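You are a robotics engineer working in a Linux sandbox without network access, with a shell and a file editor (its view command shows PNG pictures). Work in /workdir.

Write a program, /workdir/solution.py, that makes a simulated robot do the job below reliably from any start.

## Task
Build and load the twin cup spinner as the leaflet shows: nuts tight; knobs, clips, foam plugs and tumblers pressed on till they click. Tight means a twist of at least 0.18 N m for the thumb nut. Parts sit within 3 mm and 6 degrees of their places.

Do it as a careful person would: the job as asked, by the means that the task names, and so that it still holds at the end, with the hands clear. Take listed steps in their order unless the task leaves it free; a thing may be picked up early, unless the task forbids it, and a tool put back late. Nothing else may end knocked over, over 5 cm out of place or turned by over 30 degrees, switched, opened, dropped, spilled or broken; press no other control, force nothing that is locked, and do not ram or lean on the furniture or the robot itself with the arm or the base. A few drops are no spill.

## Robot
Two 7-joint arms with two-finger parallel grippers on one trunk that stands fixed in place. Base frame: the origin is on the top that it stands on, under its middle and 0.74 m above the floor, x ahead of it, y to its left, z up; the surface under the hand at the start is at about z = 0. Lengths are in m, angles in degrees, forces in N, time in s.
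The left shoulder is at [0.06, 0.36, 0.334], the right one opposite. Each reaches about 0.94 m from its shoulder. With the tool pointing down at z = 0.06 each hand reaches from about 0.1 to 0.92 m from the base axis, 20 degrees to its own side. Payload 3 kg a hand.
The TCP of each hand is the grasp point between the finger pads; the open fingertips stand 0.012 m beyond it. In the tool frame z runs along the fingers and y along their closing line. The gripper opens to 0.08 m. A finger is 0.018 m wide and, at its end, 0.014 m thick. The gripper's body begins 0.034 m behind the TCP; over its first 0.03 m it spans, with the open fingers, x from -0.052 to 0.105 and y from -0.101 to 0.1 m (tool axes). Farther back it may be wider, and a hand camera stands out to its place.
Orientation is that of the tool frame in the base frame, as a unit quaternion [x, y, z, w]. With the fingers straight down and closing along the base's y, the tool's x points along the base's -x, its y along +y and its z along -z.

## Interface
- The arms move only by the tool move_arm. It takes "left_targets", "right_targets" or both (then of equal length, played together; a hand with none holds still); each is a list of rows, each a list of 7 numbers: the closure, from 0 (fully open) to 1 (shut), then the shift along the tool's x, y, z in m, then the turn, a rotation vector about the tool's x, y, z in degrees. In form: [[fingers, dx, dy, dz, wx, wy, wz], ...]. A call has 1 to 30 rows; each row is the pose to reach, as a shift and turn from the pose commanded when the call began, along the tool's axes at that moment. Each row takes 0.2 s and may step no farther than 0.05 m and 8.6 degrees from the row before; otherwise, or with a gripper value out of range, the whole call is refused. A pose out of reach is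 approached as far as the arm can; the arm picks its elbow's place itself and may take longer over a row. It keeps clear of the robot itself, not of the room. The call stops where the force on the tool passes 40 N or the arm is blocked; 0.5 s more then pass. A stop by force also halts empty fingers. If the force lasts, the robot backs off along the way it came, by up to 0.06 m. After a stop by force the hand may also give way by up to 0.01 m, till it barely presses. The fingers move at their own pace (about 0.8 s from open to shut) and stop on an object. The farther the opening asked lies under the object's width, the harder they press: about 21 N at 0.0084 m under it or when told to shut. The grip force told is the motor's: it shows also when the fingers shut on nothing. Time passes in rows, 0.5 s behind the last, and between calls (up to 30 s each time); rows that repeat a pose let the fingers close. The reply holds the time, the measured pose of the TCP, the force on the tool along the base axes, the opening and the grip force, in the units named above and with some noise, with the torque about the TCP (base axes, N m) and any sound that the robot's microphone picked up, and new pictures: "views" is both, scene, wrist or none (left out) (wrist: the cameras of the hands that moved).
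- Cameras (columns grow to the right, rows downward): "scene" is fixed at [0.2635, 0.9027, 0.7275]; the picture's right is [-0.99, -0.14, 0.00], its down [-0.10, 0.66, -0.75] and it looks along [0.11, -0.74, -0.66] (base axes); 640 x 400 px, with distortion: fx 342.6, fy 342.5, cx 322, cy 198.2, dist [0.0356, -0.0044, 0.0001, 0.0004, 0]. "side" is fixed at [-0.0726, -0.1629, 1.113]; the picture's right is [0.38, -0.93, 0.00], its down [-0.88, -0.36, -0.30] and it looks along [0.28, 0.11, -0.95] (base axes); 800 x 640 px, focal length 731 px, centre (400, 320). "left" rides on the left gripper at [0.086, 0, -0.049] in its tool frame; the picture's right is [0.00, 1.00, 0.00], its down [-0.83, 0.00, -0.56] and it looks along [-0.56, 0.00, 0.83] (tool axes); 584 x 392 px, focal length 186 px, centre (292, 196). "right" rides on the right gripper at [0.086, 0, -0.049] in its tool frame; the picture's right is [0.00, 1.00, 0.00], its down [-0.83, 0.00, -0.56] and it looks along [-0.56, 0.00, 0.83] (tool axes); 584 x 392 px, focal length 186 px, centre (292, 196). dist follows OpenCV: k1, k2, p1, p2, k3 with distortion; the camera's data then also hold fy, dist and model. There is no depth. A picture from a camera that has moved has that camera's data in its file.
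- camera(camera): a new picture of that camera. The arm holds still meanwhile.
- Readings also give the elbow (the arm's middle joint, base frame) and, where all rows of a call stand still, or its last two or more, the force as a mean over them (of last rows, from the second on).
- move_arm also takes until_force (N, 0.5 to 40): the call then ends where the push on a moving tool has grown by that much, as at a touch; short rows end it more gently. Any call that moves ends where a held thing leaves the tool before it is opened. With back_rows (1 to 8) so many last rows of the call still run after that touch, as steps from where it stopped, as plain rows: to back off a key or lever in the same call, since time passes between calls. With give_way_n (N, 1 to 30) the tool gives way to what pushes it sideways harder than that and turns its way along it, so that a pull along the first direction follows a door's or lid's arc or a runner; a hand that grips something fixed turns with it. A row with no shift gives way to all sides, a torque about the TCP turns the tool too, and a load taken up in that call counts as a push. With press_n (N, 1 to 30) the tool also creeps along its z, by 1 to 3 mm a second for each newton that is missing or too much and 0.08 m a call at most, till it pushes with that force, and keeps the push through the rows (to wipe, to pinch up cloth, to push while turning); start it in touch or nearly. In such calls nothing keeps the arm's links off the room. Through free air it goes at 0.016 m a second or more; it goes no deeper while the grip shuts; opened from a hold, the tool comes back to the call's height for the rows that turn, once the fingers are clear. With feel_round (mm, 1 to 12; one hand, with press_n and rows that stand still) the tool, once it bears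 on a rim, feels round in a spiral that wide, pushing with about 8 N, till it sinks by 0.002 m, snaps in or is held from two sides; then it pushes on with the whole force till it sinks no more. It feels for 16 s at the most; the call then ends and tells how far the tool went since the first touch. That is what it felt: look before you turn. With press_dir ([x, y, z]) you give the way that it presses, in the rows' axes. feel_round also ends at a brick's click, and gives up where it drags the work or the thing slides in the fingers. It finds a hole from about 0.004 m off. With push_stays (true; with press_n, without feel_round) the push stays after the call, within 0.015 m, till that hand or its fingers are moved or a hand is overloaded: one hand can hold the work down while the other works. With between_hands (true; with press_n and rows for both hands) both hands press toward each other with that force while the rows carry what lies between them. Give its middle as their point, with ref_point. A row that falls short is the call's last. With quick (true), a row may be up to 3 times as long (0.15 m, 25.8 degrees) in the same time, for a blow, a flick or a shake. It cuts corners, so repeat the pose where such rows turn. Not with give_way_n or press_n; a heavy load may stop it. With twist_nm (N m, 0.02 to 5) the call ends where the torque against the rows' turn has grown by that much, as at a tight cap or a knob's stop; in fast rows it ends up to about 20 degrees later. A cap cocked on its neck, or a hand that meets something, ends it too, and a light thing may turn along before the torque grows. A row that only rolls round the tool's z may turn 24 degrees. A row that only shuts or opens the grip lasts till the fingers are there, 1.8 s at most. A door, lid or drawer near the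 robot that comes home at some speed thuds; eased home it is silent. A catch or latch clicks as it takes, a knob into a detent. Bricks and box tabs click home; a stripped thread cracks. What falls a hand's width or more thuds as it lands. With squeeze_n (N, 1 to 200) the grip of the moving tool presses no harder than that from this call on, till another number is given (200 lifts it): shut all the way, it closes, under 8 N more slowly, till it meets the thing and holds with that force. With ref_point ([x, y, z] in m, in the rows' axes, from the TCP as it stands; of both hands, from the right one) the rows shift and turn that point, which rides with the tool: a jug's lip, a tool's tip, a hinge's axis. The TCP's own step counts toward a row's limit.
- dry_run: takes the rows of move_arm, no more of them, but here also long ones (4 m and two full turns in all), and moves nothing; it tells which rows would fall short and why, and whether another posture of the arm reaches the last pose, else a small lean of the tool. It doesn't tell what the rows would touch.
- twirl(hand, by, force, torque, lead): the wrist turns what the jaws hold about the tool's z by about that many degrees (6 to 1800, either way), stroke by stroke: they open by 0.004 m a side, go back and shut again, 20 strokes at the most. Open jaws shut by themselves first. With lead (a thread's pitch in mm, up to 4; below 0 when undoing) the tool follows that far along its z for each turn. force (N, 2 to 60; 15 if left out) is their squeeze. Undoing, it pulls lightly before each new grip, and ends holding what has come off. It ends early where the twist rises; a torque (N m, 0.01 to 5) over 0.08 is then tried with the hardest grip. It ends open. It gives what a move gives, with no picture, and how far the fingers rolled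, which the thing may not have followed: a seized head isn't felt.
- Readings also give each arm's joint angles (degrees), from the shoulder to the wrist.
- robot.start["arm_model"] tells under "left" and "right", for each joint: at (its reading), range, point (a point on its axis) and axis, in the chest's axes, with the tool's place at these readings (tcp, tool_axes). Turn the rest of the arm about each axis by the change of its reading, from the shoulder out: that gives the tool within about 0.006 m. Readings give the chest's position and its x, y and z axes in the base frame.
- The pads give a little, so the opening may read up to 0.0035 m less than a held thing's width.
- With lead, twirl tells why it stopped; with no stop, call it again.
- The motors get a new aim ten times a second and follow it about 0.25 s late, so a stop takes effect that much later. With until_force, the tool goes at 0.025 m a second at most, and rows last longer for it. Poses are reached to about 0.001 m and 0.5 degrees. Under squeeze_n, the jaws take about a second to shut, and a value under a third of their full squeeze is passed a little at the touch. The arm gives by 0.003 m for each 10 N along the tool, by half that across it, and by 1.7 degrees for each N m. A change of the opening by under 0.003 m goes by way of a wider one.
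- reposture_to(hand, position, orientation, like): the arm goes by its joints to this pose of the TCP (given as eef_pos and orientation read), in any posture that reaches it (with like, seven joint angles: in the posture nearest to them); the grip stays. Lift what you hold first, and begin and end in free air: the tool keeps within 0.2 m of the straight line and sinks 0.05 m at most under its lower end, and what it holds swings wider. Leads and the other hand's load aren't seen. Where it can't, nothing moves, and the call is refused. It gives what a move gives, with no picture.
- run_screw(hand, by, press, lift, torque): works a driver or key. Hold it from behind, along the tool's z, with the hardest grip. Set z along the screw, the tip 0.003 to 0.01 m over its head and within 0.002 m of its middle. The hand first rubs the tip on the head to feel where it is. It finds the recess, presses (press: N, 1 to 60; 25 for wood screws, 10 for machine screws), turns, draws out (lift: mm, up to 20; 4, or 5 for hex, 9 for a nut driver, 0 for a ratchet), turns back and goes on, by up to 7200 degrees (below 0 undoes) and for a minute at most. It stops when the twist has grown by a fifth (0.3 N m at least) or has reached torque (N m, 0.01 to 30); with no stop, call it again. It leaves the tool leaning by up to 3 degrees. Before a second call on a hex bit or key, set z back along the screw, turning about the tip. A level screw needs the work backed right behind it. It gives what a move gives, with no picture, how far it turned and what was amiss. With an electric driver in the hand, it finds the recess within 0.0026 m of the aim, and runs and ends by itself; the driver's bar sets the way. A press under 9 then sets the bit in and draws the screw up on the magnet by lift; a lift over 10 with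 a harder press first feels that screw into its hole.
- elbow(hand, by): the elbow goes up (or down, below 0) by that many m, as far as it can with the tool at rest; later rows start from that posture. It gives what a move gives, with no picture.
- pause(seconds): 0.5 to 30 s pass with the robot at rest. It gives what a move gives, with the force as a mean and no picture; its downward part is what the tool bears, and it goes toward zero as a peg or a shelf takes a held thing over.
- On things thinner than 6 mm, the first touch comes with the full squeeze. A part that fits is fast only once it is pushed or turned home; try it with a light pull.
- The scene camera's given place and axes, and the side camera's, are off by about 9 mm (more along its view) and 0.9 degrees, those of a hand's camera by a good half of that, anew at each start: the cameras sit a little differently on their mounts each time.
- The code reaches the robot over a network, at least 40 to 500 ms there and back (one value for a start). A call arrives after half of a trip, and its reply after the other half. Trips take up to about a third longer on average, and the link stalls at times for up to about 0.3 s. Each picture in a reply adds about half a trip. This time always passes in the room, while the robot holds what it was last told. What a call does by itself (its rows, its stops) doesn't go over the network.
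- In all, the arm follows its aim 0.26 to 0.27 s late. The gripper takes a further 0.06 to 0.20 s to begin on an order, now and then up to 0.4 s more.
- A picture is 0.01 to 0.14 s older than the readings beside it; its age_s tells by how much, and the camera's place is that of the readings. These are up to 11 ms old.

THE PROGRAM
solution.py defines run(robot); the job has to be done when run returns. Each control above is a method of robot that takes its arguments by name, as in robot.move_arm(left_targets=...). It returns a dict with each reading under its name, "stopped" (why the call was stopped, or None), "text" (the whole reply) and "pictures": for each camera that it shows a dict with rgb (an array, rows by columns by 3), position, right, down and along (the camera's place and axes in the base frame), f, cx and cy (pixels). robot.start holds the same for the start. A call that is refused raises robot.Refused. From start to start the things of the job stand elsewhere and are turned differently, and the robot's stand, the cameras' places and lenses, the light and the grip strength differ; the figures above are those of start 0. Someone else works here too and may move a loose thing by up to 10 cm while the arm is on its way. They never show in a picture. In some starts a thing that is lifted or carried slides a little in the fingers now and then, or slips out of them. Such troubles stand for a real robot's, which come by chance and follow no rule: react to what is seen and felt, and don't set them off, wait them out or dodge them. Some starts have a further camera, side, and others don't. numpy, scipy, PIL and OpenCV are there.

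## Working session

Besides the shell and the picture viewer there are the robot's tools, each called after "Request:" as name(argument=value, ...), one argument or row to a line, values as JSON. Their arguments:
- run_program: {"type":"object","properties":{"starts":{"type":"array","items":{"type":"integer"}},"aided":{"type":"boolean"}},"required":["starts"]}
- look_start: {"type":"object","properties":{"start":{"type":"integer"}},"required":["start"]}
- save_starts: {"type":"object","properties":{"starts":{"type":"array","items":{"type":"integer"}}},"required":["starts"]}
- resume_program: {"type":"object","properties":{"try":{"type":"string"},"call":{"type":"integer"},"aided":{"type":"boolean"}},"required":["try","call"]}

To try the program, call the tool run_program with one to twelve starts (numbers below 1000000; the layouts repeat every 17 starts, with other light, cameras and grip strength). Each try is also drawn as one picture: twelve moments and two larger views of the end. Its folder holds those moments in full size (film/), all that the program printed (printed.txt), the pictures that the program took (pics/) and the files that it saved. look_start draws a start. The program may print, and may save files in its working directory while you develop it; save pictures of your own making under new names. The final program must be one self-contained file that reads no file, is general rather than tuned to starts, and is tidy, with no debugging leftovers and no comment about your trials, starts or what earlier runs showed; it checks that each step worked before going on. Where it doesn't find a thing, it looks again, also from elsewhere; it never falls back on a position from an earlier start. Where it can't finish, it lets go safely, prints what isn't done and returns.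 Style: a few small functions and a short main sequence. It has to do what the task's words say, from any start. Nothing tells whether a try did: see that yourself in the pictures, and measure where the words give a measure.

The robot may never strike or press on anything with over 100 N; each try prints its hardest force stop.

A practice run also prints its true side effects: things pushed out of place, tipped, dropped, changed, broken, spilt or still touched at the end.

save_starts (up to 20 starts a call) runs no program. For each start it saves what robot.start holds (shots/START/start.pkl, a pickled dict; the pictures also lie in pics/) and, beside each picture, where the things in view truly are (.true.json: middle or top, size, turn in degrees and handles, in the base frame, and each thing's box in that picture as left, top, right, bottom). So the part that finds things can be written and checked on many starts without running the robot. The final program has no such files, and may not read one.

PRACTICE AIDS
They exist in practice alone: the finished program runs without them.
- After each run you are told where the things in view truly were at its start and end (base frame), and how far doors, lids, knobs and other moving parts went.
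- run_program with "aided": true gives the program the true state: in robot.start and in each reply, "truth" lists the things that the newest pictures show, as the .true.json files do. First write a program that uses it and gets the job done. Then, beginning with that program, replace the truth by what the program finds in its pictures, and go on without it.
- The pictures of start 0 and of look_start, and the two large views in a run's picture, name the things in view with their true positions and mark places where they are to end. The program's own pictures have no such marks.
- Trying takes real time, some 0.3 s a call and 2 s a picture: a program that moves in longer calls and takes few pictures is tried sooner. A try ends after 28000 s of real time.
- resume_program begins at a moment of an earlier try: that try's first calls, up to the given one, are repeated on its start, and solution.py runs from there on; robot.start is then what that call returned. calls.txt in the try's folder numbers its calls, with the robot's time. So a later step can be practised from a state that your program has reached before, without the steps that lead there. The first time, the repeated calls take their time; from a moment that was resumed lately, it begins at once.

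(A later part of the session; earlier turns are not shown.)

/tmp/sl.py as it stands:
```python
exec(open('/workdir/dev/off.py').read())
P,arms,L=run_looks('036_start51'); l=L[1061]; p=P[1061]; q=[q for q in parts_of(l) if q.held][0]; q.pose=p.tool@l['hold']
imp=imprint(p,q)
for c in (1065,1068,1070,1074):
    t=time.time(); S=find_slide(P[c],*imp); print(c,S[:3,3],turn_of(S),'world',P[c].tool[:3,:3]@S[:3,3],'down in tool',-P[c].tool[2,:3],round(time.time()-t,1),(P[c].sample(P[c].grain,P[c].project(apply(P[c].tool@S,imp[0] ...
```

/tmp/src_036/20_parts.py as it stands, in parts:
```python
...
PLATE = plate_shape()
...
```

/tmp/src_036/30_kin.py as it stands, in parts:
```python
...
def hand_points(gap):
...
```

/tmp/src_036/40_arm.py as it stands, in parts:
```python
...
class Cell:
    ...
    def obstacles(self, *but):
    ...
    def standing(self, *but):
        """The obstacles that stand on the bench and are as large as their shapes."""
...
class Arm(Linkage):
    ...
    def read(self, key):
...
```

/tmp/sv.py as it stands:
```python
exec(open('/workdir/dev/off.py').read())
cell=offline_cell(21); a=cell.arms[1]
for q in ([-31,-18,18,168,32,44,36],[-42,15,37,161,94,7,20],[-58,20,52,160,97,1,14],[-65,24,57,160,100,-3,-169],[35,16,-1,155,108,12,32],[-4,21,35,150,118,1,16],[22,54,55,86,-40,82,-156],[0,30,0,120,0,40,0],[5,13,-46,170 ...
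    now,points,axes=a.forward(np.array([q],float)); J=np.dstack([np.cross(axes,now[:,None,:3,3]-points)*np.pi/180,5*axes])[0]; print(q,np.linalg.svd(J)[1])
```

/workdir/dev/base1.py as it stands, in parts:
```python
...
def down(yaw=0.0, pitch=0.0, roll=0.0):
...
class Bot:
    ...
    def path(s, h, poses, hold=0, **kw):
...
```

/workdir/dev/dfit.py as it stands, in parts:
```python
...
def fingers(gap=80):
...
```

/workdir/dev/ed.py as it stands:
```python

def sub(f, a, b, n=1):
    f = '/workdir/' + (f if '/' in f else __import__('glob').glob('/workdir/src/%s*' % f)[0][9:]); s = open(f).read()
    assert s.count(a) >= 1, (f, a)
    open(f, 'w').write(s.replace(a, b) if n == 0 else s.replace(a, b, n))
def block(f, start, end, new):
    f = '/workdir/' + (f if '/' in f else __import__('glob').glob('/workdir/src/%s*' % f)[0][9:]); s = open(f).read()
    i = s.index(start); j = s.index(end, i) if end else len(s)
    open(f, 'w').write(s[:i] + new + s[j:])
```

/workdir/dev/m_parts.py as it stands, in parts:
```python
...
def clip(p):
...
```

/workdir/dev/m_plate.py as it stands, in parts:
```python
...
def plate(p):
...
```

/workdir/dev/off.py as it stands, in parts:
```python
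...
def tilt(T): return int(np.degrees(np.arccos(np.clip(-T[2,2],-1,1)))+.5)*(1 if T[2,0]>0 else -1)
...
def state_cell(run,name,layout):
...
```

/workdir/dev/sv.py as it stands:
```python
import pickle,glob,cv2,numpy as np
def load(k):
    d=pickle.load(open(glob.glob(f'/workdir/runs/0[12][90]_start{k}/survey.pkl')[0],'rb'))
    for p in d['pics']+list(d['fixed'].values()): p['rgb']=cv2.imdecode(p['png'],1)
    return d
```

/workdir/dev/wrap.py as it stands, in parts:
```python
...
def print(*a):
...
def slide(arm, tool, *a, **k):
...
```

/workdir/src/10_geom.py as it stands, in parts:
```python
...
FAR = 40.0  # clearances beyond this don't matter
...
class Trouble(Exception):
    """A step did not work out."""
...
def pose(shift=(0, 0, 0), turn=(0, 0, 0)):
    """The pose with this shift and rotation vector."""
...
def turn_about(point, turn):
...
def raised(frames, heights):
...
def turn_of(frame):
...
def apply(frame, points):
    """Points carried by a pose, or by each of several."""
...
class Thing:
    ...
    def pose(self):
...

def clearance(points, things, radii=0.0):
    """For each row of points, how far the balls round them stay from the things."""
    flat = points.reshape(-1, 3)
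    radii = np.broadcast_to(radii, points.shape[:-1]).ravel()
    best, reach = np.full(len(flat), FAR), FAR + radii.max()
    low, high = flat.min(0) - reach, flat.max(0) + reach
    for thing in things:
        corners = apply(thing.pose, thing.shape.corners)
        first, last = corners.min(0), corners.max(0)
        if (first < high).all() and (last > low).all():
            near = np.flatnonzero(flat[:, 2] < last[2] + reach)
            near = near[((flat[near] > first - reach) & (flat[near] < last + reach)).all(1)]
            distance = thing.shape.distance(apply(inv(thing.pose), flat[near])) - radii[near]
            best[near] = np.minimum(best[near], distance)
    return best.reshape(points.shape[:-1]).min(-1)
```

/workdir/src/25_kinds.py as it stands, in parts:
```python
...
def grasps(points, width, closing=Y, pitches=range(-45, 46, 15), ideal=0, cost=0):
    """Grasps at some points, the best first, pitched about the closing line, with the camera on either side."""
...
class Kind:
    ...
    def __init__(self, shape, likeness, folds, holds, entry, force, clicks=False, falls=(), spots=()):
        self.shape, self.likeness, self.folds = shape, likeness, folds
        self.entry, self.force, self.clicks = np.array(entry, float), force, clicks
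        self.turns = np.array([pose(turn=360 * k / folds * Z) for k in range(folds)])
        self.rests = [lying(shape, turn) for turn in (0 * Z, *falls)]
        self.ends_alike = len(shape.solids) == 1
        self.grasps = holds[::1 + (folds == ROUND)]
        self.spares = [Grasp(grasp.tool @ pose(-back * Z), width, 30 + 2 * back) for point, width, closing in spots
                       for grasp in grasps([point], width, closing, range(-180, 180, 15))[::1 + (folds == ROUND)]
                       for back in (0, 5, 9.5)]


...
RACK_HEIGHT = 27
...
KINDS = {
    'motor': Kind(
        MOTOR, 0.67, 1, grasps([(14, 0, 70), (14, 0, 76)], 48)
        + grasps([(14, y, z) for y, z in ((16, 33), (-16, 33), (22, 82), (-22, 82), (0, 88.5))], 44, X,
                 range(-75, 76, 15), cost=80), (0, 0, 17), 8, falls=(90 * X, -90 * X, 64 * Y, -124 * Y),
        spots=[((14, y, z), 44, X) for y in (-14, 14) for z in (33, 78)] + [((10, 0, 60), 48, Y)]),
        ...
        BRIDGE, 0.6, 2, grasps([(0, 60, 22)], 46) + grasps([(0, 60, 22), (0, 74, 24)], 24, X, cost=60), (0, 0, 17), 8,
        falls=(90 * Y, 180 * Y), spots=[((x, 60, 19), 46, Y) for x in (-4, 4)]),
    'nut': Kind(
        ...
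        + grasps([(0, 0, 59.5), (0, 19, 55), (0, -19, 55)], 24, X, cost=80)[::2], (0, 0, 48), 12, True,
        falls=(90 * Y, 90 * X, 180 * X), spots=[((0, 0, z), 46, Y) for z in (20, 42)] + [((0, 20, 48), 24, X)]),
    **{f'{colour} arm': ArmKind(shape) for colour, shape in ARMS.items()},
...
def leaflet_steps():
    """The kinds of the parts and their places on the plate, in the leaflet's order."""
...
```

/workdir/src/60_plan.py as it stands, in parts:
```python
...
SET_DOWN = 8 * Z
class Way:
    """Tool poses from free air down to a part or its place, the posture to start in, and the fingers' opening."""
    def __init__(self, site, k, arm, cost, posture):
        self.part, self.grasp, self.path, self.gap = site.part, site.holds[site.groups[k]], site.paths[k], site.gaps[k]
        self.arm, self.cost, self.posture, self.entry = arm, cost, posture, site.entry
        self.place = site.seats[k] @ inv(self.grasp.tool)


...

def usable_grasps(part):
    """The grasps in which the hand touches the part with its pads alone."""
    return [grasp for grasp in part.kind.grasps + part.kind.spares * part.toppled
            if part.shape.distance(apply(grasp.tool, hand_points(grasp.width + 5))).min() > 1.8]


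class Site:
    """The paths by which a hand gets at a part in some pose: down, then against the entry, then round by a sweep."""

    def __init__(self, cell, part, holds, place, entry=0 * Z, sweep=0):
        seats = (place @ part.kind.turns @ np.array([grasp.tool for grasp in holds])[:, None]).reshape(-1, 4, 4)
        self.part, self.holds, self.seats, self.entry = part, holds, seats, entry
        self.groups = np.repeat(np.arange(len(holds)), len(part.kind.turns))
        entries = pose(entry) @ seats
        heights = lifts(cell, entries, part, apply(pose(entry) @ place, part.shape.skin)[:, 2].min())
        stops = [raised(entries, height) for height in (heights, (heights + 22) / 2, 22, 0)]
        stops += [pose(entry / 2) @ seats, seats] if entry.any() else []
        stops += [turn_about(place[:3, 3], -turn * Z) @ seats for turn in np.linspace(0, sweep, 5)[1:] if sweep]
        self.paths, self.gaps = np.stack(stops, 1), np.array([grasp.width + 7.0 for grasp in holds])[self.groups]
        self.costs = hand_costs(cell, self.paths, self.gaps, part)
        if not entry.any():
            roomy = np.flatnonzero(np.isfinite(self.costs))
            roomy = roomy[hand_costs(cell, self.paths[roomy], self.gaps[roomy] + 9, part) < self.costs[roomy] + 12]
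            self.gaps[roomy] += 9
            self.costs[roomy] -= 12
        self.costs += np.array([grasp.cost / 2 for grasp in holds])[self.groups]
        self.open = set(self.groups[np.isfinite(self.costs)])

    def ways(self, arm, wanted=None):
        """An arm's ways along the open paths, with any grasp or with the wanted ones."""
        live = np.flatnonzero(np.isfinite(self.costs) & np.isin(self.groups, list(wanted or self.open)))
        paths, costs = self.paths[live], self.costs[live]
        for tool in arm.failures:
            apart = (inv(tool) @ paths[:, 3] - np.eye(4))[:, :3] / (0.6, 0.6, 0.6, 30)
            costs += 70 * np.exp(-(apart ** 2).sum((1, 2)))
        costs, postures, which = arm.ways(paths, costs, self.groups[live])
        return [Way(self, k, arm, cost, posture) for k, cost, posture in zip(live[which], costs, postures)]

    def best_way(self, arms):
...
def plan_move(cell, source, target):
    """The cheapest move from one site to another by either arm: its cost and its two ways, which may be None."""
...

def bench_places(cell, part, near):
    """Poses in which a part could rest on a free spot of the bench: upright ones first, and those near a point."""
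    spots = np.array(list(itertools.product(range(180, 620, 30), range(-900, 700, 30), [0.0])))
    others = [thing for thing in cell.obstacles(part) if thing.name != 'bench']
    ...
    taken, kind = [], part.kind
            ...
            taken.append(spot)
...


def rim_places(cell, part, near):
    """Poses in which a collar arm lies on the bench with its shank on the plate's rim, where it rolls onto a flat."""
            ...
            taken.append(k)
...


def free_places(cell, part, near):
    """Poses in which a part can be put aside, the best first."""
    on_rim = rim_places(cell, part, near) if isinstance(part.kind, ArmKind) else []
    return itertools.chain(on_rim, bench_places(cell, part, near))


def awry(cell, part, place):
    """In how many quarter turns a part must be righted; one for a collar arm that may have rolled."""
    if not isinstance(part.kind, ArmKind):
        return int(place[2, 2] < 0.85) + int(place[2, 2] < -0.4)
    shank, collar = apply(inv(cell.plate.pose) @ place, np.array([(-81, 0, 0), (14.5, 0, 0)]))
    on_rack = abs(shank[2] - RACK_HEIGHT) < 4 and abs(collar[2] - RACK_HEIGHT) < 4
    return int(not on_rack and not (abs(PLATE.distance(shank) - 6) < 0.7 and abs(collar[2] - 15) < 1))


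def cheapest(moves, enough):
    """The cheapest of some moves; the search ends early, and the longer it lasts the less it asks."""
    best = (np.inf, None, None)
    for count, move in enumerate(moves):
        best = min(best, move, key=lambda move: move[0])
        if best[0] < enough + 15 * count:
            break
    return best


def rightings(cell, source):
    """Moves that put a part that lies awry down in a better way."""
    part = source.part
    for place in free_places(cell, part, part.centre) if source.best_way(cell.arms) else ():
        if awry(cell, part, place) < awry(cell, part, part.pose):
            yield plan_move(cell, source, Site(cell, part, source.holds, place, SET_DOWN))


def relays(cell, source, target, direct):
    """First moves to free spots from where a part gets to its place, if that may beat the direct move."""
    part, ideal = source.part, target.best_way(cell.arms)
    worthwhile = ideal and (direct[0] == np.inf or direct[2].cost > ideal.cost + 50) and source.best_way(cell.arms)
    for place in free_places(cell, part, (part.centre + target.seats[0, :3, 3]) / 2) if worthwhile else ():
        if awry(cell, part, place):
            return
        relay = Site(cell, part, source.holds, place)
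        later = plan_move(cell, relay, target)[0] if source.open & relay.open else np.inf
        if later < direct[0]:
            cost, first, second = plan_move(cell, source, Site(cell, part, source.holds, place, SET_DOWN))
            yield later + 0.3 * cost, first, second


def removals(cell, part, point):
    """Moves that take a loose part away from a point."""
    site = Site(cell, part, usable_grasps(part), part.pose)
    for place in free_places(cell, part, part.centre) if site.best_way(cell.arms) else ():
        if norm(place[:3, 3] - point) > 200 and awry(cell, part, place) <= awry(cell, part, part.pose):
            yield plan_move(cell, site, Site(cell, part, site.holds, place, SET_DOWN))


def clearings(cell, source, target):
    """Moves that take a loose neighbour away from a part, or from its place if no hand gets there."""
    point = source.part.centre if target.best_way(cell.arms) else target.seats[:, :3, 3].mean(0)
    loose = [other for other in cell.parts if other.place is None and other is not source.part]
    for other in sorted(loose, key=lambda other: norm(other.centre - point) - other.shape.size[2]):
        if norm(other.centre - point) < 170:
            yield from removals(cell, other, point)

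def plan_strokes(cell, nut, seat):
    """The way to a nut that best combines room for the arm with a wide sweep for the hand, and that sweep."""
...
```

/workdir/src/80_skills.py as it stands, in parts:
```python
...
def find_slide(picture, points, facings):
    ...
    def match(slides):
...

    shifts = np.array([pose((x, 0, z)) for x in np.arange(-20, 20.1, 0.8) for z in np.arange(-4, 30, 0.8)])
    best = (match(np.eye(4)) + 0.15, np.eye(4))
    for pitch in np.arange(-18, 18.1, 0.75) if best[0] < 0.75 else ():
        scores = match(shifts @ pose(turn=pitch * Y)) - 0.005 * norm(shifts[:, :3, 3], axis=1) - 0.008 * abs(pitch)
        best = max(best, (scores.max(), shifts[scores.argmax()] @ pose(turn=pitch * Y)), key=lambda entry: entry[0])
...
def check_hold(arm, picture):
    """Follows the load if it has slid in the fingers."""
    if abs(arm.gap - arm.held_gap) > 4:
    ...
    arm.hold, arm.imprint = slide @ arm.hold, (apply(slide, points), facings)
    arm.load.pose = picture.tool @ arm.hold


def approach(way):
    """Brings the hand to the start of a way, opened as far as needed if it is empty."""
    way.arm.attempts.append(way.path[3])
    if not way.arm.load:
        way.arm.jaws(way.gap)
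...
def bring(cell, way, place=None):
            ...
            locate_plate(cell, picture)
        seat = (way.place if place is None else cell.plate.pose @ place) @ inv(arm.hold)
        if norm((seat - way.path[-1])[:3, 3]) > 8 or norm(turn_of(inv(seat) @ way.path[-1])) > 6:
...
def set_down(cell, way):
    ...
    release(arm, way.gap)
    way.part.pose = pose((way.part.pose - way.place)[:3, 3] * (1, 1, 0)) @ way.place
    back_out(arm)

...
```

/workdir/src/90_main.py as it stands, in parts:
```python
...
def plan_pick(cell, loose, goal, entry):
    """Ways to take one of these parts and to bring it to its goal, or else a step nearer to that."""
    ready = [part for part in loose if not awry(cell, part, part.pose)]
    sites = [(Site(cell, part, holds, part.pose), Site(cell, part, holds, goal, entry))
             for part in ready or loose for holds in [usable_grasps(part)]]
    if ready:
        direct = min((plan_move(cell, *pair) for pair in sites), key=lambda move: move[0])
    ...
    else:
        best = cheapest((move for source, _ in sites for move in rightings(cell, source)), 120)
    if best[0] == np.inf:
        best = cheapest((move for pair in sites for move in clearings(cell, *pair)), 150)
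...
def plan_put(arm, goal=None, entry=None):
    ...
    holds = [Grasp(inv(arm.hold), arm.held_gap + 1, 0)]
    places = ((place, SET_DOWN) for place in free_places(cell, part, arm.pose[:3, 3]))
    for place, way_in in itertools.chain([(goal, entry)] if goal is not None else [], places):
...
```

```bash
cd /workdir; cat > /tmp/e3.py <<'E'
exec(open('/workdir/dev/ed.py').read())
sub('80','''    shifts = np.array([pose((x, 0, z)) for x in np.arange(-20, 20.1, 0.8) for z in np.arange(-4, 30, 0.8)])
    best =''','''    shifts = np.array([pose((x, 0, z)) for x in np.arange(-24, 24.1, 0.8) for z in np.arange(-4, 30, 0.8)])
    best, doubts =''')
sub('80',"(match(np.eye(4)) + 0.15, np.eye(4))\n","(match(np.eye(4)) + 0.15, np.eye(4)), shifts[:, :3, 3] @ picture.tool[:3, :3].T * (0.02, 0.02, 0.005)\n")
sub('80',"- 0.005 * norm(shifts[:, :3, 3], axis=1) - 0.008 * abs(pitch)","- norm(doubts, axis=1) - 0.012 * abs(pitch)")
sub('80','''    """Follows the load if it has slid in the fingers."""''','''    """Follows the load if it has slid in the fingers; if far, it has to be put down and taken anew."""''')
sub('80','''    arm.load.pose = picture.tool @ arm.hold


def approach''','''    arm.load.pose = picture.tool @ arm.hold
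    if norm(slide[:3, 3]) > 4 or norm(turn_of(slide)) > 4:
        arm.misses += 1
        raise Trouble(f'the {arm.load.name} has slid in the fingers')


def approach''')
E
python /tmp/e3.py; OMP_NUM_THREADS=1 python /tmp/sl.py
cat > dev/topple.py <<'E'
"""planner test for fallen parts: topple.py start steps"""
exec(open('/workdir/dev/off.py').read())
k=int(sys.argv[1]); rng=np.random.default_rng(k)
for step in eval(sys.argv[2]):
    name,place=leaflet_steps()[step-1]
    for ri,rest in enumerate(KINDS[name].rests):
      if ri==(1 if 'arm' in name else 0): continue
      for where in ('bench','plate'):
        cell=state_cell('036_start%d'%k,'%02d'%step,k%17); part=[p for p in cell.parts if p.name==name and p.place is None][0]
        goal=cell.plate.pose@place; entry=cell.plate.pose[:3,:3]@part.kind.entry
        for _ in range(3000):
            c=(rng.uniform(-170,170),rng.uniform(-90,90),7) if where=='plate' else (rng.uniform(-420,420),rng.uniform(-140,120),0)
            T=cell.plate.pose@pose(c,rng.uniform(0,360)*Z)@pose(-apply(rest,part.shape.centre)[0]*(1,1,0))@rest
            if clearance(apply(raised(T,1),part.shape.skin)[None],cell.standing(part))[0]>0.5: break
        else: continue
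        part.pose=T; t0=time.time(); out=[]
        for _ in range(5):
            try: a,b,final=plan_pick(cell,[part],goal,entry)
            except Trouble: out.append('NONE'); break
            a.part.pose=b.place; out.append('%s%s%d %d/%d>%d'%('' if a.part is part else a.part.name+' ',a.arm.name[0],a.cost+b.cost,tilt(a.path[0]),tilt(b.path[0]),np.degrees(np.arccos(b.place[2,2].clip(-1,1)))))
            if final: break
        print(step,name,turn_of(rest).round(),where,np.round(c[:2]),'%ds'%(time.time()-t0),' | '.join(out),flush=True)
E
(OMP_NUM_THREADS=1 timeout 570 python dev/topple.py 61 "(2,3,5,8,10)" > /tmp/o1 2>&1 &); OMP_NUM_THREADS=1 timeout 570 python dev/topple.py 58 "(12,14,16,18,20)" > /tmp/o2 2>&1; sleep 5; cat /tmp/o1 /tmp/o2 | sed -E 's/ +/ /g;s/\. / /g'
```

```text
1065 [-12.8   0.   21.6] [ 0.  -4.5  0. ] world [ -0.16  -0.27 -25.11] down in tool [-0.5   0.    0.87] 1.3 0.6471112841979179
1068 [-12.    0.   21.6] [0. 0. 0.] world [  0.14   0.61 -24.7 ] down in tool [-0.51 -0.    0.86] 1.6 0.6277532608248644
1070 [-9.6  0.  20. ] [0.   2.25 0.  ] world [  0.34   1.71 -22.12] down in tool [-0.5  -0.    0.86] 1.3 0.5705380818371563
1074 [-12.    0.   20.8] [ 0. -3.  0.] world [  0.09   0.06 -24.01] down in tool [-0.5  -0.    0.87] 1.8 0.7127318874518033
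2 motor [90 0 0.] bench [-264 -118.] 3s l74 60/-30>0 | l27 30/30>0
2 motor [90 0 0.] plate [-45 70.] 15s NONE
2 motor [-90 -0 -0.] bench [391 -65.] 11s green plug r14 30/30>0 | r100 -30/60>0 | r29 -30/-30>0 | l27 30/30>0
2 motor [-90 -0 -0.] plate [-85 -88.] 3s l71 -30/60>0 | l24 30/30>0
2 motor [ 0 64 0.] bench [229 13.] 7s r7 49/-15>0 | r90 0/0>0 | l27 30/30>0
2 motor [ 0 64 0.] plate [148 54.] 8s r25 49/-15>0 | r90 0/0>0 | l27 30/30>0
2 motor [ -0 -124 -0.] bench [-418 69.] 15s saddle l14 30/30>0 | nut l14 -9/-9>0 | saddle l-3 0/0>0 | knob l-1 0/0>0 | bridge l13 30/30>0
2 motor [ -0 -124 -0.] plate [149 37.] 1s NONE
3 bridge [ 0 90 0.] bench [209 55.] 31s tray r27 0/0>0 | pink arm r113 -15/-16>1 | NONE
3 bridge [ 0 90 0.] plate [-5 19.] 6s NONE
3 bridge [ 0 180 0.] bench [-266 -79.] 6s knob r10 15/15>0 | knob r2 15/15>0 | NONE
3 bridge [ 0 180 0.] plate [162 -24.] 1s tray r27 0/0>0 | NONE
5 nut [ 0 90 0.] bench [-210 -16.] 49s knob r10 15/15>0 | knob l-4 0/0>0 | NONE
5 nut [ 0 90 0.] plate [133 -58.] 16s NONE
5 nut [ 0 61 0.] bench [-324 93.] 8s r74 -20/45>0 | l26 -27/-27>0
5 nut [ 0 61 0.] plate [137 45.] 7s r33 43/-18>0 | r61 45/45>0
12 tray [ 0 90 0.] bench [-245 80.] 5s l78 -45/45>0 | l32 45/45>0
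12 tray [ 0 90 0.] plate [145 6.] 4s l34 -60/30>0 | r29 30/30>0
12 tray [ 0 180 0.] bench [378 -30.] 93s pink plug r59 45/45>0 | l51 15/-75>90 | green plug r9 30/30>0 | NONE
12 tray [ 0 180 0.] plate [159 -67.] 15s l97 0/90>90 | l35 -60/30>0 | r29 30/30>0
14 pink arm [ 0 -3 0.] bench [-349 35.] 1s l73 27/29>1 | r39 16/15>0
14 pink arm [ 0 -3 0.] plate [158 20.] 0s NONE
16 clip [ 0 90 0.] bench [-357 -60.] 8s l149 -15/75>0 | l49 30/30>0
16 clip [ 0 90 0.] plate [-167 0.] 20s NONE
16 clip [90 0 0.] bench [-342 -119.] 2s l57 60/-30>0 | l49 30/30>0
16 clip [90 0 0.] plate [-53 2.] 0s NONE
16 clip [180 0 0.] bench [-223 -61.] 1s NONE
16 clip [180 0 0.] plate [-124 1.] 1s NONE
18 pink plug [ 0 90 0.] bench [-299 15.] 6s r46 -15/75>0 | l10 60/-30>90
18 pink plug [ 0 90 0.] plate [-110 2.] 1s NONE
18 pink plug [ 0 180 0.] bench [-256 110.] 22s l56 90/-15>90 | l5 30/-60>0 | l8 -75/15>90
18 pink plug [ 0 180 0.] plate [138 2.] 23s l44 90/0>90 | l16 45/-45>0 | l20 -60/30>90
20 black tumbler [ 0 90 0.] bench [291 46.] 6s l13 30/-60>0 | l36 -75/15>90
20 black tumbler [ 0 90 0.] plate [-154 -6.] 10s NONE
20 black tumbler [ 0 180 0.] bench [ 144 -134.] 21s l68 75/-21>90 | l20 15/90>0 | l36 -75/15>90
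20 black tumbler [ 0 180 0.] plate [-86 3.] 19s r141 75/-21>90 | l14 45/-45>0 | l17 -75/15>90
```

```bash
cd /workdir; pkill -f topple.py; cat > /tmp/e4.py <<'E'
exec(open('/workdir/dev/ed.py').read())
sub('25',"grasps([point], width, closing, range(-180, 180, 15))","grasps([point], width, closing, np.arange(-180, 180, 7.5))")
sub('60',"        self.place = site.seats[k] @ inv(self.grasp.tool)\n","        self.place = site.seats[k] @ inv(self.grasp.tool)\n")
sub('60','''class Site:
''','''def rocked(seat, grasp, part):
    """The tool's pose for letting go of a low part; if the hand would lie too flat, the part is left to rock down."""
    lean = np.degrees(np.arctan2(-seat[2, 0], -seat[2, 2]))
    tipped = turn_about(seat[:3, 3] * (1, 1, 0), np.clip(lean - np.clip(lean, -48, 21), -19, 19) * seat[:3, 1]) @ seat
    heights = apply(np.array([seat, tipped]) @ inv(grasp.tool), part.shape.skin)[..., 2].min(1)
    return raised(tipped, heights[0] - heights[1])


class Site:
''')
sub('60','''        self.part, self.holds, self.seats, self.entry = part, holds, seats, entry
        self.groups = np.repeat(np.arange(len(holds)), len(part.kind.turns))
''','''        self.part, self.holds, self.seats, self.entry, self.known = part, holds, seats, entry, {}
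        self.groups = np.repeat(np.arange(len(holds)), len(part.kind.turns))
        if entry is SET_DOWN and apply(place, part.shape.skin)[:, 2].max() < 45:
            seats = np.array([rocked(seat, holds[k], part) for seat, k in zip(seats, self.groups)])
''')
sub('60','''        live = np.flatnonzero(np.isfinite(self.costs) & np.isin(self.groups, list(wanted or self.open)))
        paths, costs = self.paths[live], self.costs[live]
        for tool in arm.failures:
            apart = (inv(tool) @ paths[:, 3] - np.eye(4))[:, :3] / (0.6, 0.6, 0.6, 30)
            costs += 70 * np.exp(-(apart ** 2).sum((1, 2)))
        costs, postures, which = arm.ways(paths, costs, self.groups[live])
        return [Way(self, k, arm, cost, posture) for k, cost, posture in zip(live[which], costs, postures)]
''','''        key = (arm, *sorted(wanted or self.open))
        if key not in self.known:
            live = np.flatnonzero(np.isfinite(self.costs) & np.isin(self.groups, key[1:]))
            paths, costs = self.paths[live], self.costs[live]
            for tool in arm.failures:
                apart = (inv(tool) @ paths[:, 3] - np.eye(4))[:, :3] / (0.6, 0.6, 0.6, 30)
                costs += 70 * np.exp(-(apart ** 2).sum((1, 2)))
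            costs, postures, which = arm.ways(paths, costs, self.groups[live])
            self.known[key] = [Way(self, k, arm, cost, posture) for k, cost, posture in zip(live[which], costs, postures)]
        return self.known[key]
''')
sub('60','''    return [grasp for grasp in part.kind.grasps + part.kind.spares * part.toppled
            if part.shape''','''    return [grasp for grasp in (part.kind.spares if part.toppled and part.kind.spares else part.kind.grasps)
            if part.shape''')
block('60','def rightings','def relays','''def rightings(cell, part, holds, lie):
    """Moves that put a part that lies awry down in a better way."""
    source = Site(cell, part, holds, lie)
    holds = [holds[k] for k in source.open] if source.best_way(cell.arms) else []
    source, hopeless = holds and Site(cell, part, holds, lie), []
    for place in free_places(cell, part, lie[:3, 3]) if holds else ():
        if awry(cell, part, place) < awry(cell, part, lie) and sum(abs(place[2] - other).max() < 0.01 for other in hopeless) < 12:
            target = Site(cell, part, holds, place, SET_DOWN)
            hopeless += [place[2]] * (not target.open)
            yield plan_move(cell, source, target)


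def shiftings(cell, source):
    """Moves that take a part that lies awry to a free spot where it can be righted."""
    part = source.part
    holds = [source.holds[k] for k in source.open] if source.best_way(cell.arms) else []
    start = holds and Site(cell, part, holds, part.pose)
    for place in bench_places(cell, part, part.centre) if holds else ():
        if awry(cell, part, place) >= awry(cell, part, part.pose):
            move = plan_move(cell, start, Site(cell, part, holds, place, SET_DOWN))
            if move[1] and cheapest(itertools.islice(rightings(cell, part, source.holds, place), 40), 500)[1]:
                yield move


''')
sub('90','''        best = cheapest((move for source, _ in sites for move in rightings(cell, source)), 120)
''','''        source = sites[0][0]
        best = cheapest(rightings(cell, source.part, source.holds, source.part.pose), 120)
        best = best if best[1] else cheapest(shiftings(cell, source), 200)
''')
sub('80',"seat = (way.place if place is None else cell.plate.pose @ place) @ inv(arm.hold)","seat = (way.path[-1] @ inv(way.grasp.tool) if place is None else cell.plate.pose @ place) @ inv(arm.hold)")
sub('80',"    way.part.pose = pose((way.part.pose - way.place)[:3, 3] * (1, 1, 0)) @ way.place\n","    way.part.pose = pose((arm.pose - way.path[-1])[:3, 3] * (1, 1, 0)) @ way.place\n")
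E
python /tmp/e4.py
(OMP_NUM_THREADS=1 timeout 570 python dev/topple.py 61 "(3,5,8,10,2)" > /tmp/o1 2>&1 &); OMP_NUM_THREADS=1 timeout 570 python dev/topple.py 58 "(12,14,16,18)" > /tmp/o2 2>&1; sleep 45; cat /tmp/o1 /tmp/o2 | sed -E 's/ +/ /g;s/\. / /g'
```

```text
3 bridge [ 0 90 0.] bench [-403 -134.] 4s l48 45/-26>0 | r70 45/45>0
3 bridge [ 0 90 0.] plate [-45 70.] 3s r97 -23/49>0 | r63 45/45>0
3 bridge [ 0 180 0.] bench [-191 101.] 18s clip r6 15/15>0 | knob l2 0/0>0 | knob l0 0/0>0 | clip l-2 0/0>0 | NONE
3 bridge [ 0 180 0.] plate [-31 51.] 1s NONE
5 nut [ 0 90 0.] bench [ 203 -119.] 14s r172 -23/49>0 | r49 45/45>0
5 nut [ 0 90 0.] plate [93 16.] 12s r114 -23/49>0 | r61 45/45>0
5 nut [ 0 61 0.] bench [366 69.] 10s r60 23/-21>0 | r66 45/45>0
5 nut [ 0 61 0.] plate [118 -38.] 16s r74 53/-8>0 | r61 45/45>0
5 nut [ 0 180 0.] bench [-418 69.] 26s r54 53/-26>90 | r52 53/-21>0 | l25 -18/-18>0
5 nut [ 0 180 0.] plate [84 45.] 25s r82 53/-26>90 | r97 45/-26>0 | r61 45/45>0
8 knob [ 0 90 0.] bench [-359 10.] 12s l65 45/-26>0 | l15 0/0>0
8 knob [ 0 90 0.] plate [109 47.] 12s r65 45/-26>0 | r75 45/45>0
8 knob [ 0 180 0.] bench [380 69.] 78s r41 15/15>179 | r143 53/-21>90 | r64 0/0>90 | r111 -23/49>0 | r65 45/45>0
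8 knob [ 0 180 0.] plate [159 -44.] 33s r71 53/-21>90 | r117 -23/49>0 | r75 45/45>0
10 saddle [ 0 90 0.] bench [-266 -79.] 4s l50 -15/56>0 | l57 15/15>0
10 saddle [ 0 90 0.] plate [-85 -4.] 2s NONE
12 tray [ 0 90 0.] bench [-245 80.] 14s r51 53/-21>0 | l32 45/45>0
12 tray [ 0 90 0.] plate [145 6.] 10s l44 60/-21>0 | r29 30/30>0
12 tray [ 0 180 0.] bench [378 -30.] 24s l85 15/15>179 | l59 0/90>90 | l55 30/-41>0 | r30 30/30>0
12 tray [ 0 180 0.] plate [159 -67.] 21s l65 53/-38>90 | l43 53/-21>0 | r29 30/30>0
14 pink arm [ 0 -3 0.] bench [-349 35.] 2s l73 27/29>1 | r39 16/15>0
14 pink arm [ 0 -3 0.] plate [158 20.] 0s NONE
16 clip [ 0 90 0.] bench [-357 -60.] 7s l110 53/-38>0 | l38 30/30>0
16 clip [ 0 90 0.] plate [-167 0.] 42s r113 -8/-8>90 | l154 -15/75>0 | l64 30/30>0
16 clip [90 0 0.] bench [-342 -119.] 5s l57 60/-30>0 | l49 30/30>0
16 clip [90 0 0.] plate [-53 2.] 3s NONE
16 clip [180 0 0.] bench [-223 -61.] 5s NONE
16 clip [180 0 0.] plate [-124 1.] 4s NONE
18 pink plug [ 0 90 0.] bench [-299 15.] 15s l86 15/90>0 | l9 75/-21>90
18 pink plug [ 0 90 0.] plate [-110 2.] 3s NONE
18 pink plug [ 0 180 0.] bench [-256 110.] 32s l56 90/-15>90 | l32 23/-68>0 | l10 -75/15>90
18 pink plug [ 0 180 0.] plate [138 2.] 37s l47 45/-30>90 | r35 45/-45>0 | l20 -60/30>90
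```

```bash
cd /workdir; pkill -f topple.py; cat /tmp/o1 | tail -n +16 | sed -E 's/ +/ /g;s/\. / /g'; grep -h -B3 "left the tool" runs/0[23]*/log.txt | grep -E "left the tool|take |mount |set_down|taken" | grep -v PRINT | sed -E 's/ +/ /g; s/: the held.*//; s/cost.*//; s/taken.*/taken/' | cut -c1-90 | tail -40; OMP_NUM_THREADS=1 timeout 300 python -m cProfile -s tottime dev/topple.py 61 "(8,)" 2>&1 | grep -A22 "function calls" | cut -c1-130
```

```text
10 saddle [ 0 90 0.] plate [-85 -4.] 2s NONE
10 saddle [90 0 0.] bench [328 -94.] 4s r105 45/-26>0 | r153 45/45>0
10 saddle [90 0 0.] plate [-110 3.] 1s NONE
10 saddle [180 0 0.] bench [-418 1.] 9s r49 53/-21>90 | l42 -23/49>0 | l63 15/15>0
10 saddle [180 0 0.] plate [-166 6.] 2s NONE
2 motor [90 0 0.] bench [-277 -87.] 6s l63 -30/60>0 | l16 -30/-30>0
96 173 mount motor right 
99 174 ~ move_arm stopped in row 4 (right hand)
64 139 ~ move_arm stopped in row 8 (left hand)
64 143 ~ move_arm stopped in row 8 (left hand)
276 638 mount nut right 
279 641 ~ move_arm stopped in row 4 (right hand)
309 620 ~ move_arm stopped in row 1 (right hand)
1087 2337 set_down clip left 
1090 2338 ~ move_arm stopped in row 5 (left hand)
65 160 ~ move_arm stopped in row 15 (right hand)
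127 263 take bridge right 
141 290 ~ move_arm stopped in row 3 (right hand)
206 444 ~ move_arm stopped in row 2 (right hand)
555 1194 taken
555 1194 mount knob right 
556 1194 ~ reposture_to heard: thud stopped (right hand)
93 196 ~ move_arm stopped in row 11 (right hand)
421 895 ~ move_arm stopped in row 1 (right hand)
707 1472 take saddle left 
716 1484 ~ move_arm stopped in row 6 (left hand)
129 239 taken
129 239 mount bridge right 
132 245 ~ reposture_to heard: thud stopped (right hand)
         5366337 function calls (5351194 primitive calls) in 98.844 seconds

   Ordered by: internal time

   ncalls  tottime  percall  cumtime  percall filename:lineno(function)
     1641   23.104    0.014   62.202    0.038 10_geom.py:235(clearance)
   161075   17.674    0.000   17.674    0.000 {method 'reduce' of 'numpy.ufunc' objects}
    28851   12.919    0.000   15.965    0.001 10_geom.py:84(distance)
    72866    7.341    0.000    8.102    0.000 10_geom.py:54(apply)
   115404    2.369    0.000    3.046    0.000 10_geom.py:85(<genexpr>)
    29256    2.349    0.000   13.811    0.000 60_plan.py:48(rocked)
    41014    2.098    0.000    4.140    0.000 _linalg.py:557(inv)
       60    1.894    0.032    4.689    0.078 30_kin.py:83(postures)
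    69244    1.713    0.000    1.713    0.000 {Rodrigues}
     5972    1.589    0.000    3.140    0.001 30_kin.py:19(spin)
    69244    1.305    0.000    4.069    0.000 10_geom.py:29(pose)
      776    1.270    0.002    3.896    0.005 30_kin.py:55(forward)
      488    1.078    0.002    1.112    0.002 _linalg.py:1689(svd)
    14372    1.021    0.000    2.971    0.000 numeric.py:1556(cross)
    83385    0.948    0.000    1.296    0.000 _twodim_base_impl.py:176(eye)
    59190    0.827    0.000    0.827    0.000 _methods.py:98(_clip)
     6990    0.747    0.000    0.747    0.000 {method 'nonzero' of 'numpy.ndarray' objects}
    98945    0.713    0.000    0.713    0.000 {built-in method builtins.abs}
```

```bash
cd /workdir; cat > /tmp/e5.py <<'E'
exec(open('/workdir/dev/ed.py').read())
block('10','def clearance',None,'''def clearance(points, things, radii=0.0):
    """For each row of points, how far the balls round them stay from the things."""
    flat = points.reshape(-1, 3)
    columns, radii = flat.T.copy(), np.broadcast_to(radii, points.shape[:-1]).ravel()
    best, reach = np.full(len(flat), FAR), FAR + radii.max()
    low, high = columns.min(1), columns.max(1)
    for thing in things:
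        corners = apply(thing.pose, thing.shape.corners)
        first, last = corners.min(0) - reach, corners.max(0) + reach
        if (first < high).all() and (last > low).all():
            near = np.flatnonzero(columns[2] < last[2])
            for k in (0, 1):
                near = near[abs(2 * columns[k, near] - first[k] - last[k]) < last[k] - first[k]]
            if len(near):
                distance = thing.shape.distance(apply(inv(thing.pose), flat[near])) - radii[near]
                best[near] = np.minimum(best[near], distance)
    return best.reshape(points.shape[:-1]).min(-1)
''')
block('60','def bench_places','def rim_places','''def bench_places(cell, part, near, rest):
    """Poses in which a part could rest so on a free spot of the bench, first those near a point."""
    spots = np.array(list(itertools.product(range(180, 620, 30), range(-900, 700, 30), [0.0])))
    others, outline = [thing for thing in cell.obstacles(part) if thing.name != 'bench'], apply(rest, part.shape.corners)
    room = clearance(spots[:, None] + 3 * Z, others, norm(np.ptp(outline, axis=0)[:2]) / 2)
    cramped = np.maximum(330 - cdist(spots, [arm.points[1] * (1, 1, 0) for arm in cell.arms]).min(1), 0)
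    taken = []
    for spot in spots[room > 12][np.argsort((norm(spots - near, axis=1) - 8 * room + 3 * cramped)[room > 12])]:
        if len(taken) < 8 and all(norm(spot - other) > 110 for other in taken):
            taken.append(spot)
    return [pose(spot, yaw * Z) @ pose(-outline.mean(0) * (1, 1, 0)) @ rest for spot in taken
            for yaw in range(0, 360 // (part.kind.folds if abs(rest[2, 2]) > 0.9 else 1), 45)]


''')
block('60','def free_places','def cheapest','''def free_places(cell, part, near):
    """For each way of putting a part aside, the best first, its poses at the free places."""
    if isinstance(part.kind, ArmKind):
        return [rim_places(cell, part, near), bench_places(cell, part, near, part.kind.rests[0])]
    return [bench_places(cell, part, near, rest) for rest in part.kind.rests]


def awry(cell, part, place):
    """By how many quarter turns a part must be righted; one for a collar arm that may have rolled."""
    if not isinstance(part.kind, ArmKind):
        return int(place[2, 2] < 0.85) + int(place[2, 2] < -0.4)
    shank, collar = apply(inv(cell.plate.pose) @ place, np.array([(-81, 0, 0), (14.5, 0, 0)]))
    on_rack = abs(shank[2] - RACK_HEIGHT) < 4 and abs(collar[2] - RACK_HEIGHT) < 4
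    return int(not on_rack and not (abs(PLATE.distance(shank) - 6) < 0.7 and abs(collar[2] - 15) < 1))


def holds_for(part, holds, place):
    """Those grasps in which the hand stays above the bench when it puts the part down so."""
    return [grasp for grasp in holds if any(
        apply(rocked(place @ turn @ grasp.tool, grasp, part), hand_points(grasp.width + 7))[:, 2].min() > 1.5
        for turn in part.kind.turns[::(part.kind.folds + 1) // 2])]


def set_asides(cell, part, holds, lie, accept):
    """Moves that take a part from where it lies to such free places as are acceptable."""
    source = Site(cell, part, holds, lie)
    holds = [holds[k] for k in source.open] if source.best_way(cell.arms) else []
    for places in free_places(cell, part, lie[:3, 3]) if holds else ():
        places = [place for place in places if accept(place)]
        fitting = places and holds_for(part, holds, places[0])
        source = fitting and Site(cell, part, fitting, lie)
        for place in places if source and source.best_way(cell.arms) else ():
            yield plan_move(cell, source, Site(cell, part, fitting, place, SET_DOWN))


''')
sub('60','''        if entry is SET_DOWN and apply(place, part.shape.skin)[:, 2].max() < 45:''','''        if entry is SET_DOWN:''')
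block('60','def rocked','class Site','''def rocked(seat, grasp, part):
    """The tool's pose for letting go of a part; if it is low and the hand would lie too flat, it is left to rock down."""
    lean = np.degrees(np.arctan2(-seat[2, 0], -seat[2, 2]))
    if -48 < lean < 21 or apply(seat @ inv(grasp.tool), part.shape.corners)[:, 2].max() > 45:
        return seat
    tipped = turn_about(seat[:3, 3] * (1, 1, 0), np.clip(lean - np.clip(lean, -48, 21), -19, 19) * seat[:3, 1]) @ seat
    heights = apply(np.array([seat, tipped]) @ inv(grasp.tool), part.shape.skin)[..., 2].min(1)
    return raised(tipped, heights[0] - heights[1])


''')
block('60','def rightings','def relays','''def rightings(cell, part, holds, lie):
    """Moves that put a part that lies awry down in a better way."""
    return set_asides(cell, part, holds, lie, lambda place: awry(cell, part, place) < awry(cell, part, lie))


def shiftings(cell, part, holds):
    """Moves that take a part that lies awry to a free place where it can be righted."""
    for move in set_asides(cell, part, holds, part.pose, lambda place: awry(cell, part, place)):
        if move[1] and cheapest(itertools.islice(rightings(cell, part, holds, move[2].place), 20), 500)[1]:
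            yield move


''')
block('60','def relays','def plan_strokes','''def relays(cell, source, target, direct):
    """First moves to free places from where a part gets to its place, if that may beat the direct move."""
    part, ideal = source.part, target.best_way(cell.arms)
    worthwhile = ideal and (not direct[1] or direct[2].cost > ideal.cost + 50) and source.best_way(cell.arms)
    for place in free_places(cell, part, (part.centre + target.seats[0, :3, 3]) / 2)[0] if worthwhile else ():
        relay = Site(cell, part, source.holds, place)
        later = plan_move(cell, relay, target)[0] if source.open & relay.open else np.inf
        if later < direct[0]:
            cost, first, second = plan_move(cell, source, Site(cell, part, source.holds, place, SET_DOWN))
            yield later + 0.3 * cost, first, second


def removals(cell, part, point):
    """Moves that take a loose part away from a point."""
    return set_asides(cell, part, usable_grasps(part), part.pose, lambda place: norm(place[:3, 3] - point) > 200
                      and awry(cell, part, place) <= awry(cell, part, part.pose))


def clearings(cell, source, target):
    """Moves that take a loose neighbour away from a part, or from its place if no hand gets there."""
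    point = source.part.centre if target.best_way(cell.arms) else target.seats[:, :3, 3].mean(0)
    loose = [other for other in cell.parts if other.place is None and other is not source.part]
    for other in sorted(loose, key=lambda other: norm(other.centre - point) - other.shape.size[2]):
        if norm(other.centre - point) < 170:
            yield from removals(cell, other, point)


''')
sub('90','''        source = sites[0][0]
        best = cheapest(rightings(cell, source.part, source.holds, source.part.pose), 120)
        best = best if best[1] else cheapest(shiftings(cell, source), 200)
''','''        part, holds = loose[0], sites[0][0].holds
        best = cheapest(rightings(cell, part, holds, part.pose), 120)
        best = best if best[1] else cheapest(shiftings(cell, part, holds), 200)
''')
sub('90','''    sites = [(Site(cell, part, holds, part.pose), Site(cell, part, holds, goal, entry))
             for part in ready or loose for holds in [usable_grasps(part)]]
''','''    sites = [(Site(cell, part, holds, part.pose), Site(cell, part, holds, goal, entry))
             for part in ready or loose for holds in [usable_grasps(part, part.kind.grasps)]]
''')
sub('90',"part, holds = loose[0], sites[0][0].holds","part, holds = loose[0], usable_grasps(loose[0])")
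block('60','def usable_grasps','def rocked','''def usable_grasps(part, holds=None):
    """Of these grasps, or of those that suit how the part lies, the ones that touch it with the pads alone."""
    return [grasp for grasp in holds or (part.toppled and part.kind.spares) or part.kind.grasps
            if part.shape.distance(apply(grasp.tool, hand_points(grasp.width + 5))).min() > 1.8]


''')
sub('90',"for place in free_places(cell, part, arm.pose[:3, 3]))","for places in free_places(cell, part, arm.pose[:3, 3]) for place in places)")
sub('25',"spots=[((x, 60, 19), 46, Y) for x in (-4, 4)]","spots=[((x, 60, 19), 46, Y) for x in (-4, 4)] + [((0, 60, 8), 24, X)]")
sub('25',"spots=[((0, 0, z), 46, Y) for z in (20, 42)]","spots=[((0, 0, z), 46, Y) for z in (12, 42)]")
E
python /tmp/e5.py
(OMP_NUM_THREADS=1 timeout 570 python dev/topple.py 61 "(3,8,10,2)" > /tmp/o1 2>&1 &); OMP_NUM_THREADS=1 timeout 570 python dev/topple.py 58 "(5,14,16,20)" > /tmp/o2 2>&1; sleep 25; cat /tmp/o1 /tmp/o2 | sed -E 's/ +/ /g;s/\. / /g'
```

```text
3 bridge [ 0 90 0.] bench [-403 -134.] 3s l48 45/-26>0 | r70 45/45>0
3 bridge [ 0 90 0.] plate [-45 70.] 3s r97 -23/49>0 | r63 45/45>0
5 nut [ 0 90 0.] bench [-245 80.] 7s l151 0/-15>90 | l88 -15/56>0 | l70 54/54>0
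5 nut [ 0 90 0.] plate [-66 -65.] 1s NONE
5 nut [ 0 61 0.] bench [378 -30.] 3s l78 20/56>0 | r48 18/18>0
5 nut [ 0 61 0.] plate [20 80.] 1s NONE
5 nut [ 0 180 0.] bench [-413 38.] 7s l74 45/-26>90 | l48 45/-26>0 | l65 54/54>0
5 nut [ 0 180 0.] plate [-46 -65.] 2s NONE
14 pink arm [ 0 -3 0.] bench [ 209 -125.] 0s NONE
14 pink arm [ 0 -3 0.] plate [-127 -2.] 0s NONE
16 clip [ 0 90 0.] bench [-316 -44.] 3s l215 -15/75>0 | l53 30/30>0
16 clip [ 0 90 0.] plate [-67 13.] 1s NONE
16 clip [90 0 0.] bench [-256 117.] 4s l70 30/30>90 | l65 -15/75>0 | l44 30/30>0
16 clip [90 0 0.] plate [-58 66.] 1s NONE
16 clip [180 0 0.] bench [203 104.] 7s l39 45/-26>90 | l150 -15/75>0 | l44 30/30>0
16 clip [180 0 0.] plate [-157 17.] 12s l196 -23/49>90 | l84 23/23>90 | l53 -23/68>0 | r43 -15/-15>0
20 black tumbler [ 0 90 0.] bench [ 314 -103.] 4s l71 21/-75>0 | l23 -75/15>90
20 black tumbler [ 0 90 0.] plate [-158 -0.] 11s r122 8/17>90 | l43 47/-45>0 | l17 -75/15>90
20 black tumbler [ 0 180 0.] bench [ 217 -106.] 9s l32 90/-15>90 | r45 47/-45>0 | l23 -75/15>90
20 black tumbler [ 0 180 0.] plate [-128 2.] 9s l105 90/-15>90 | l46 15/90>0 | l19 -75/15>90
```

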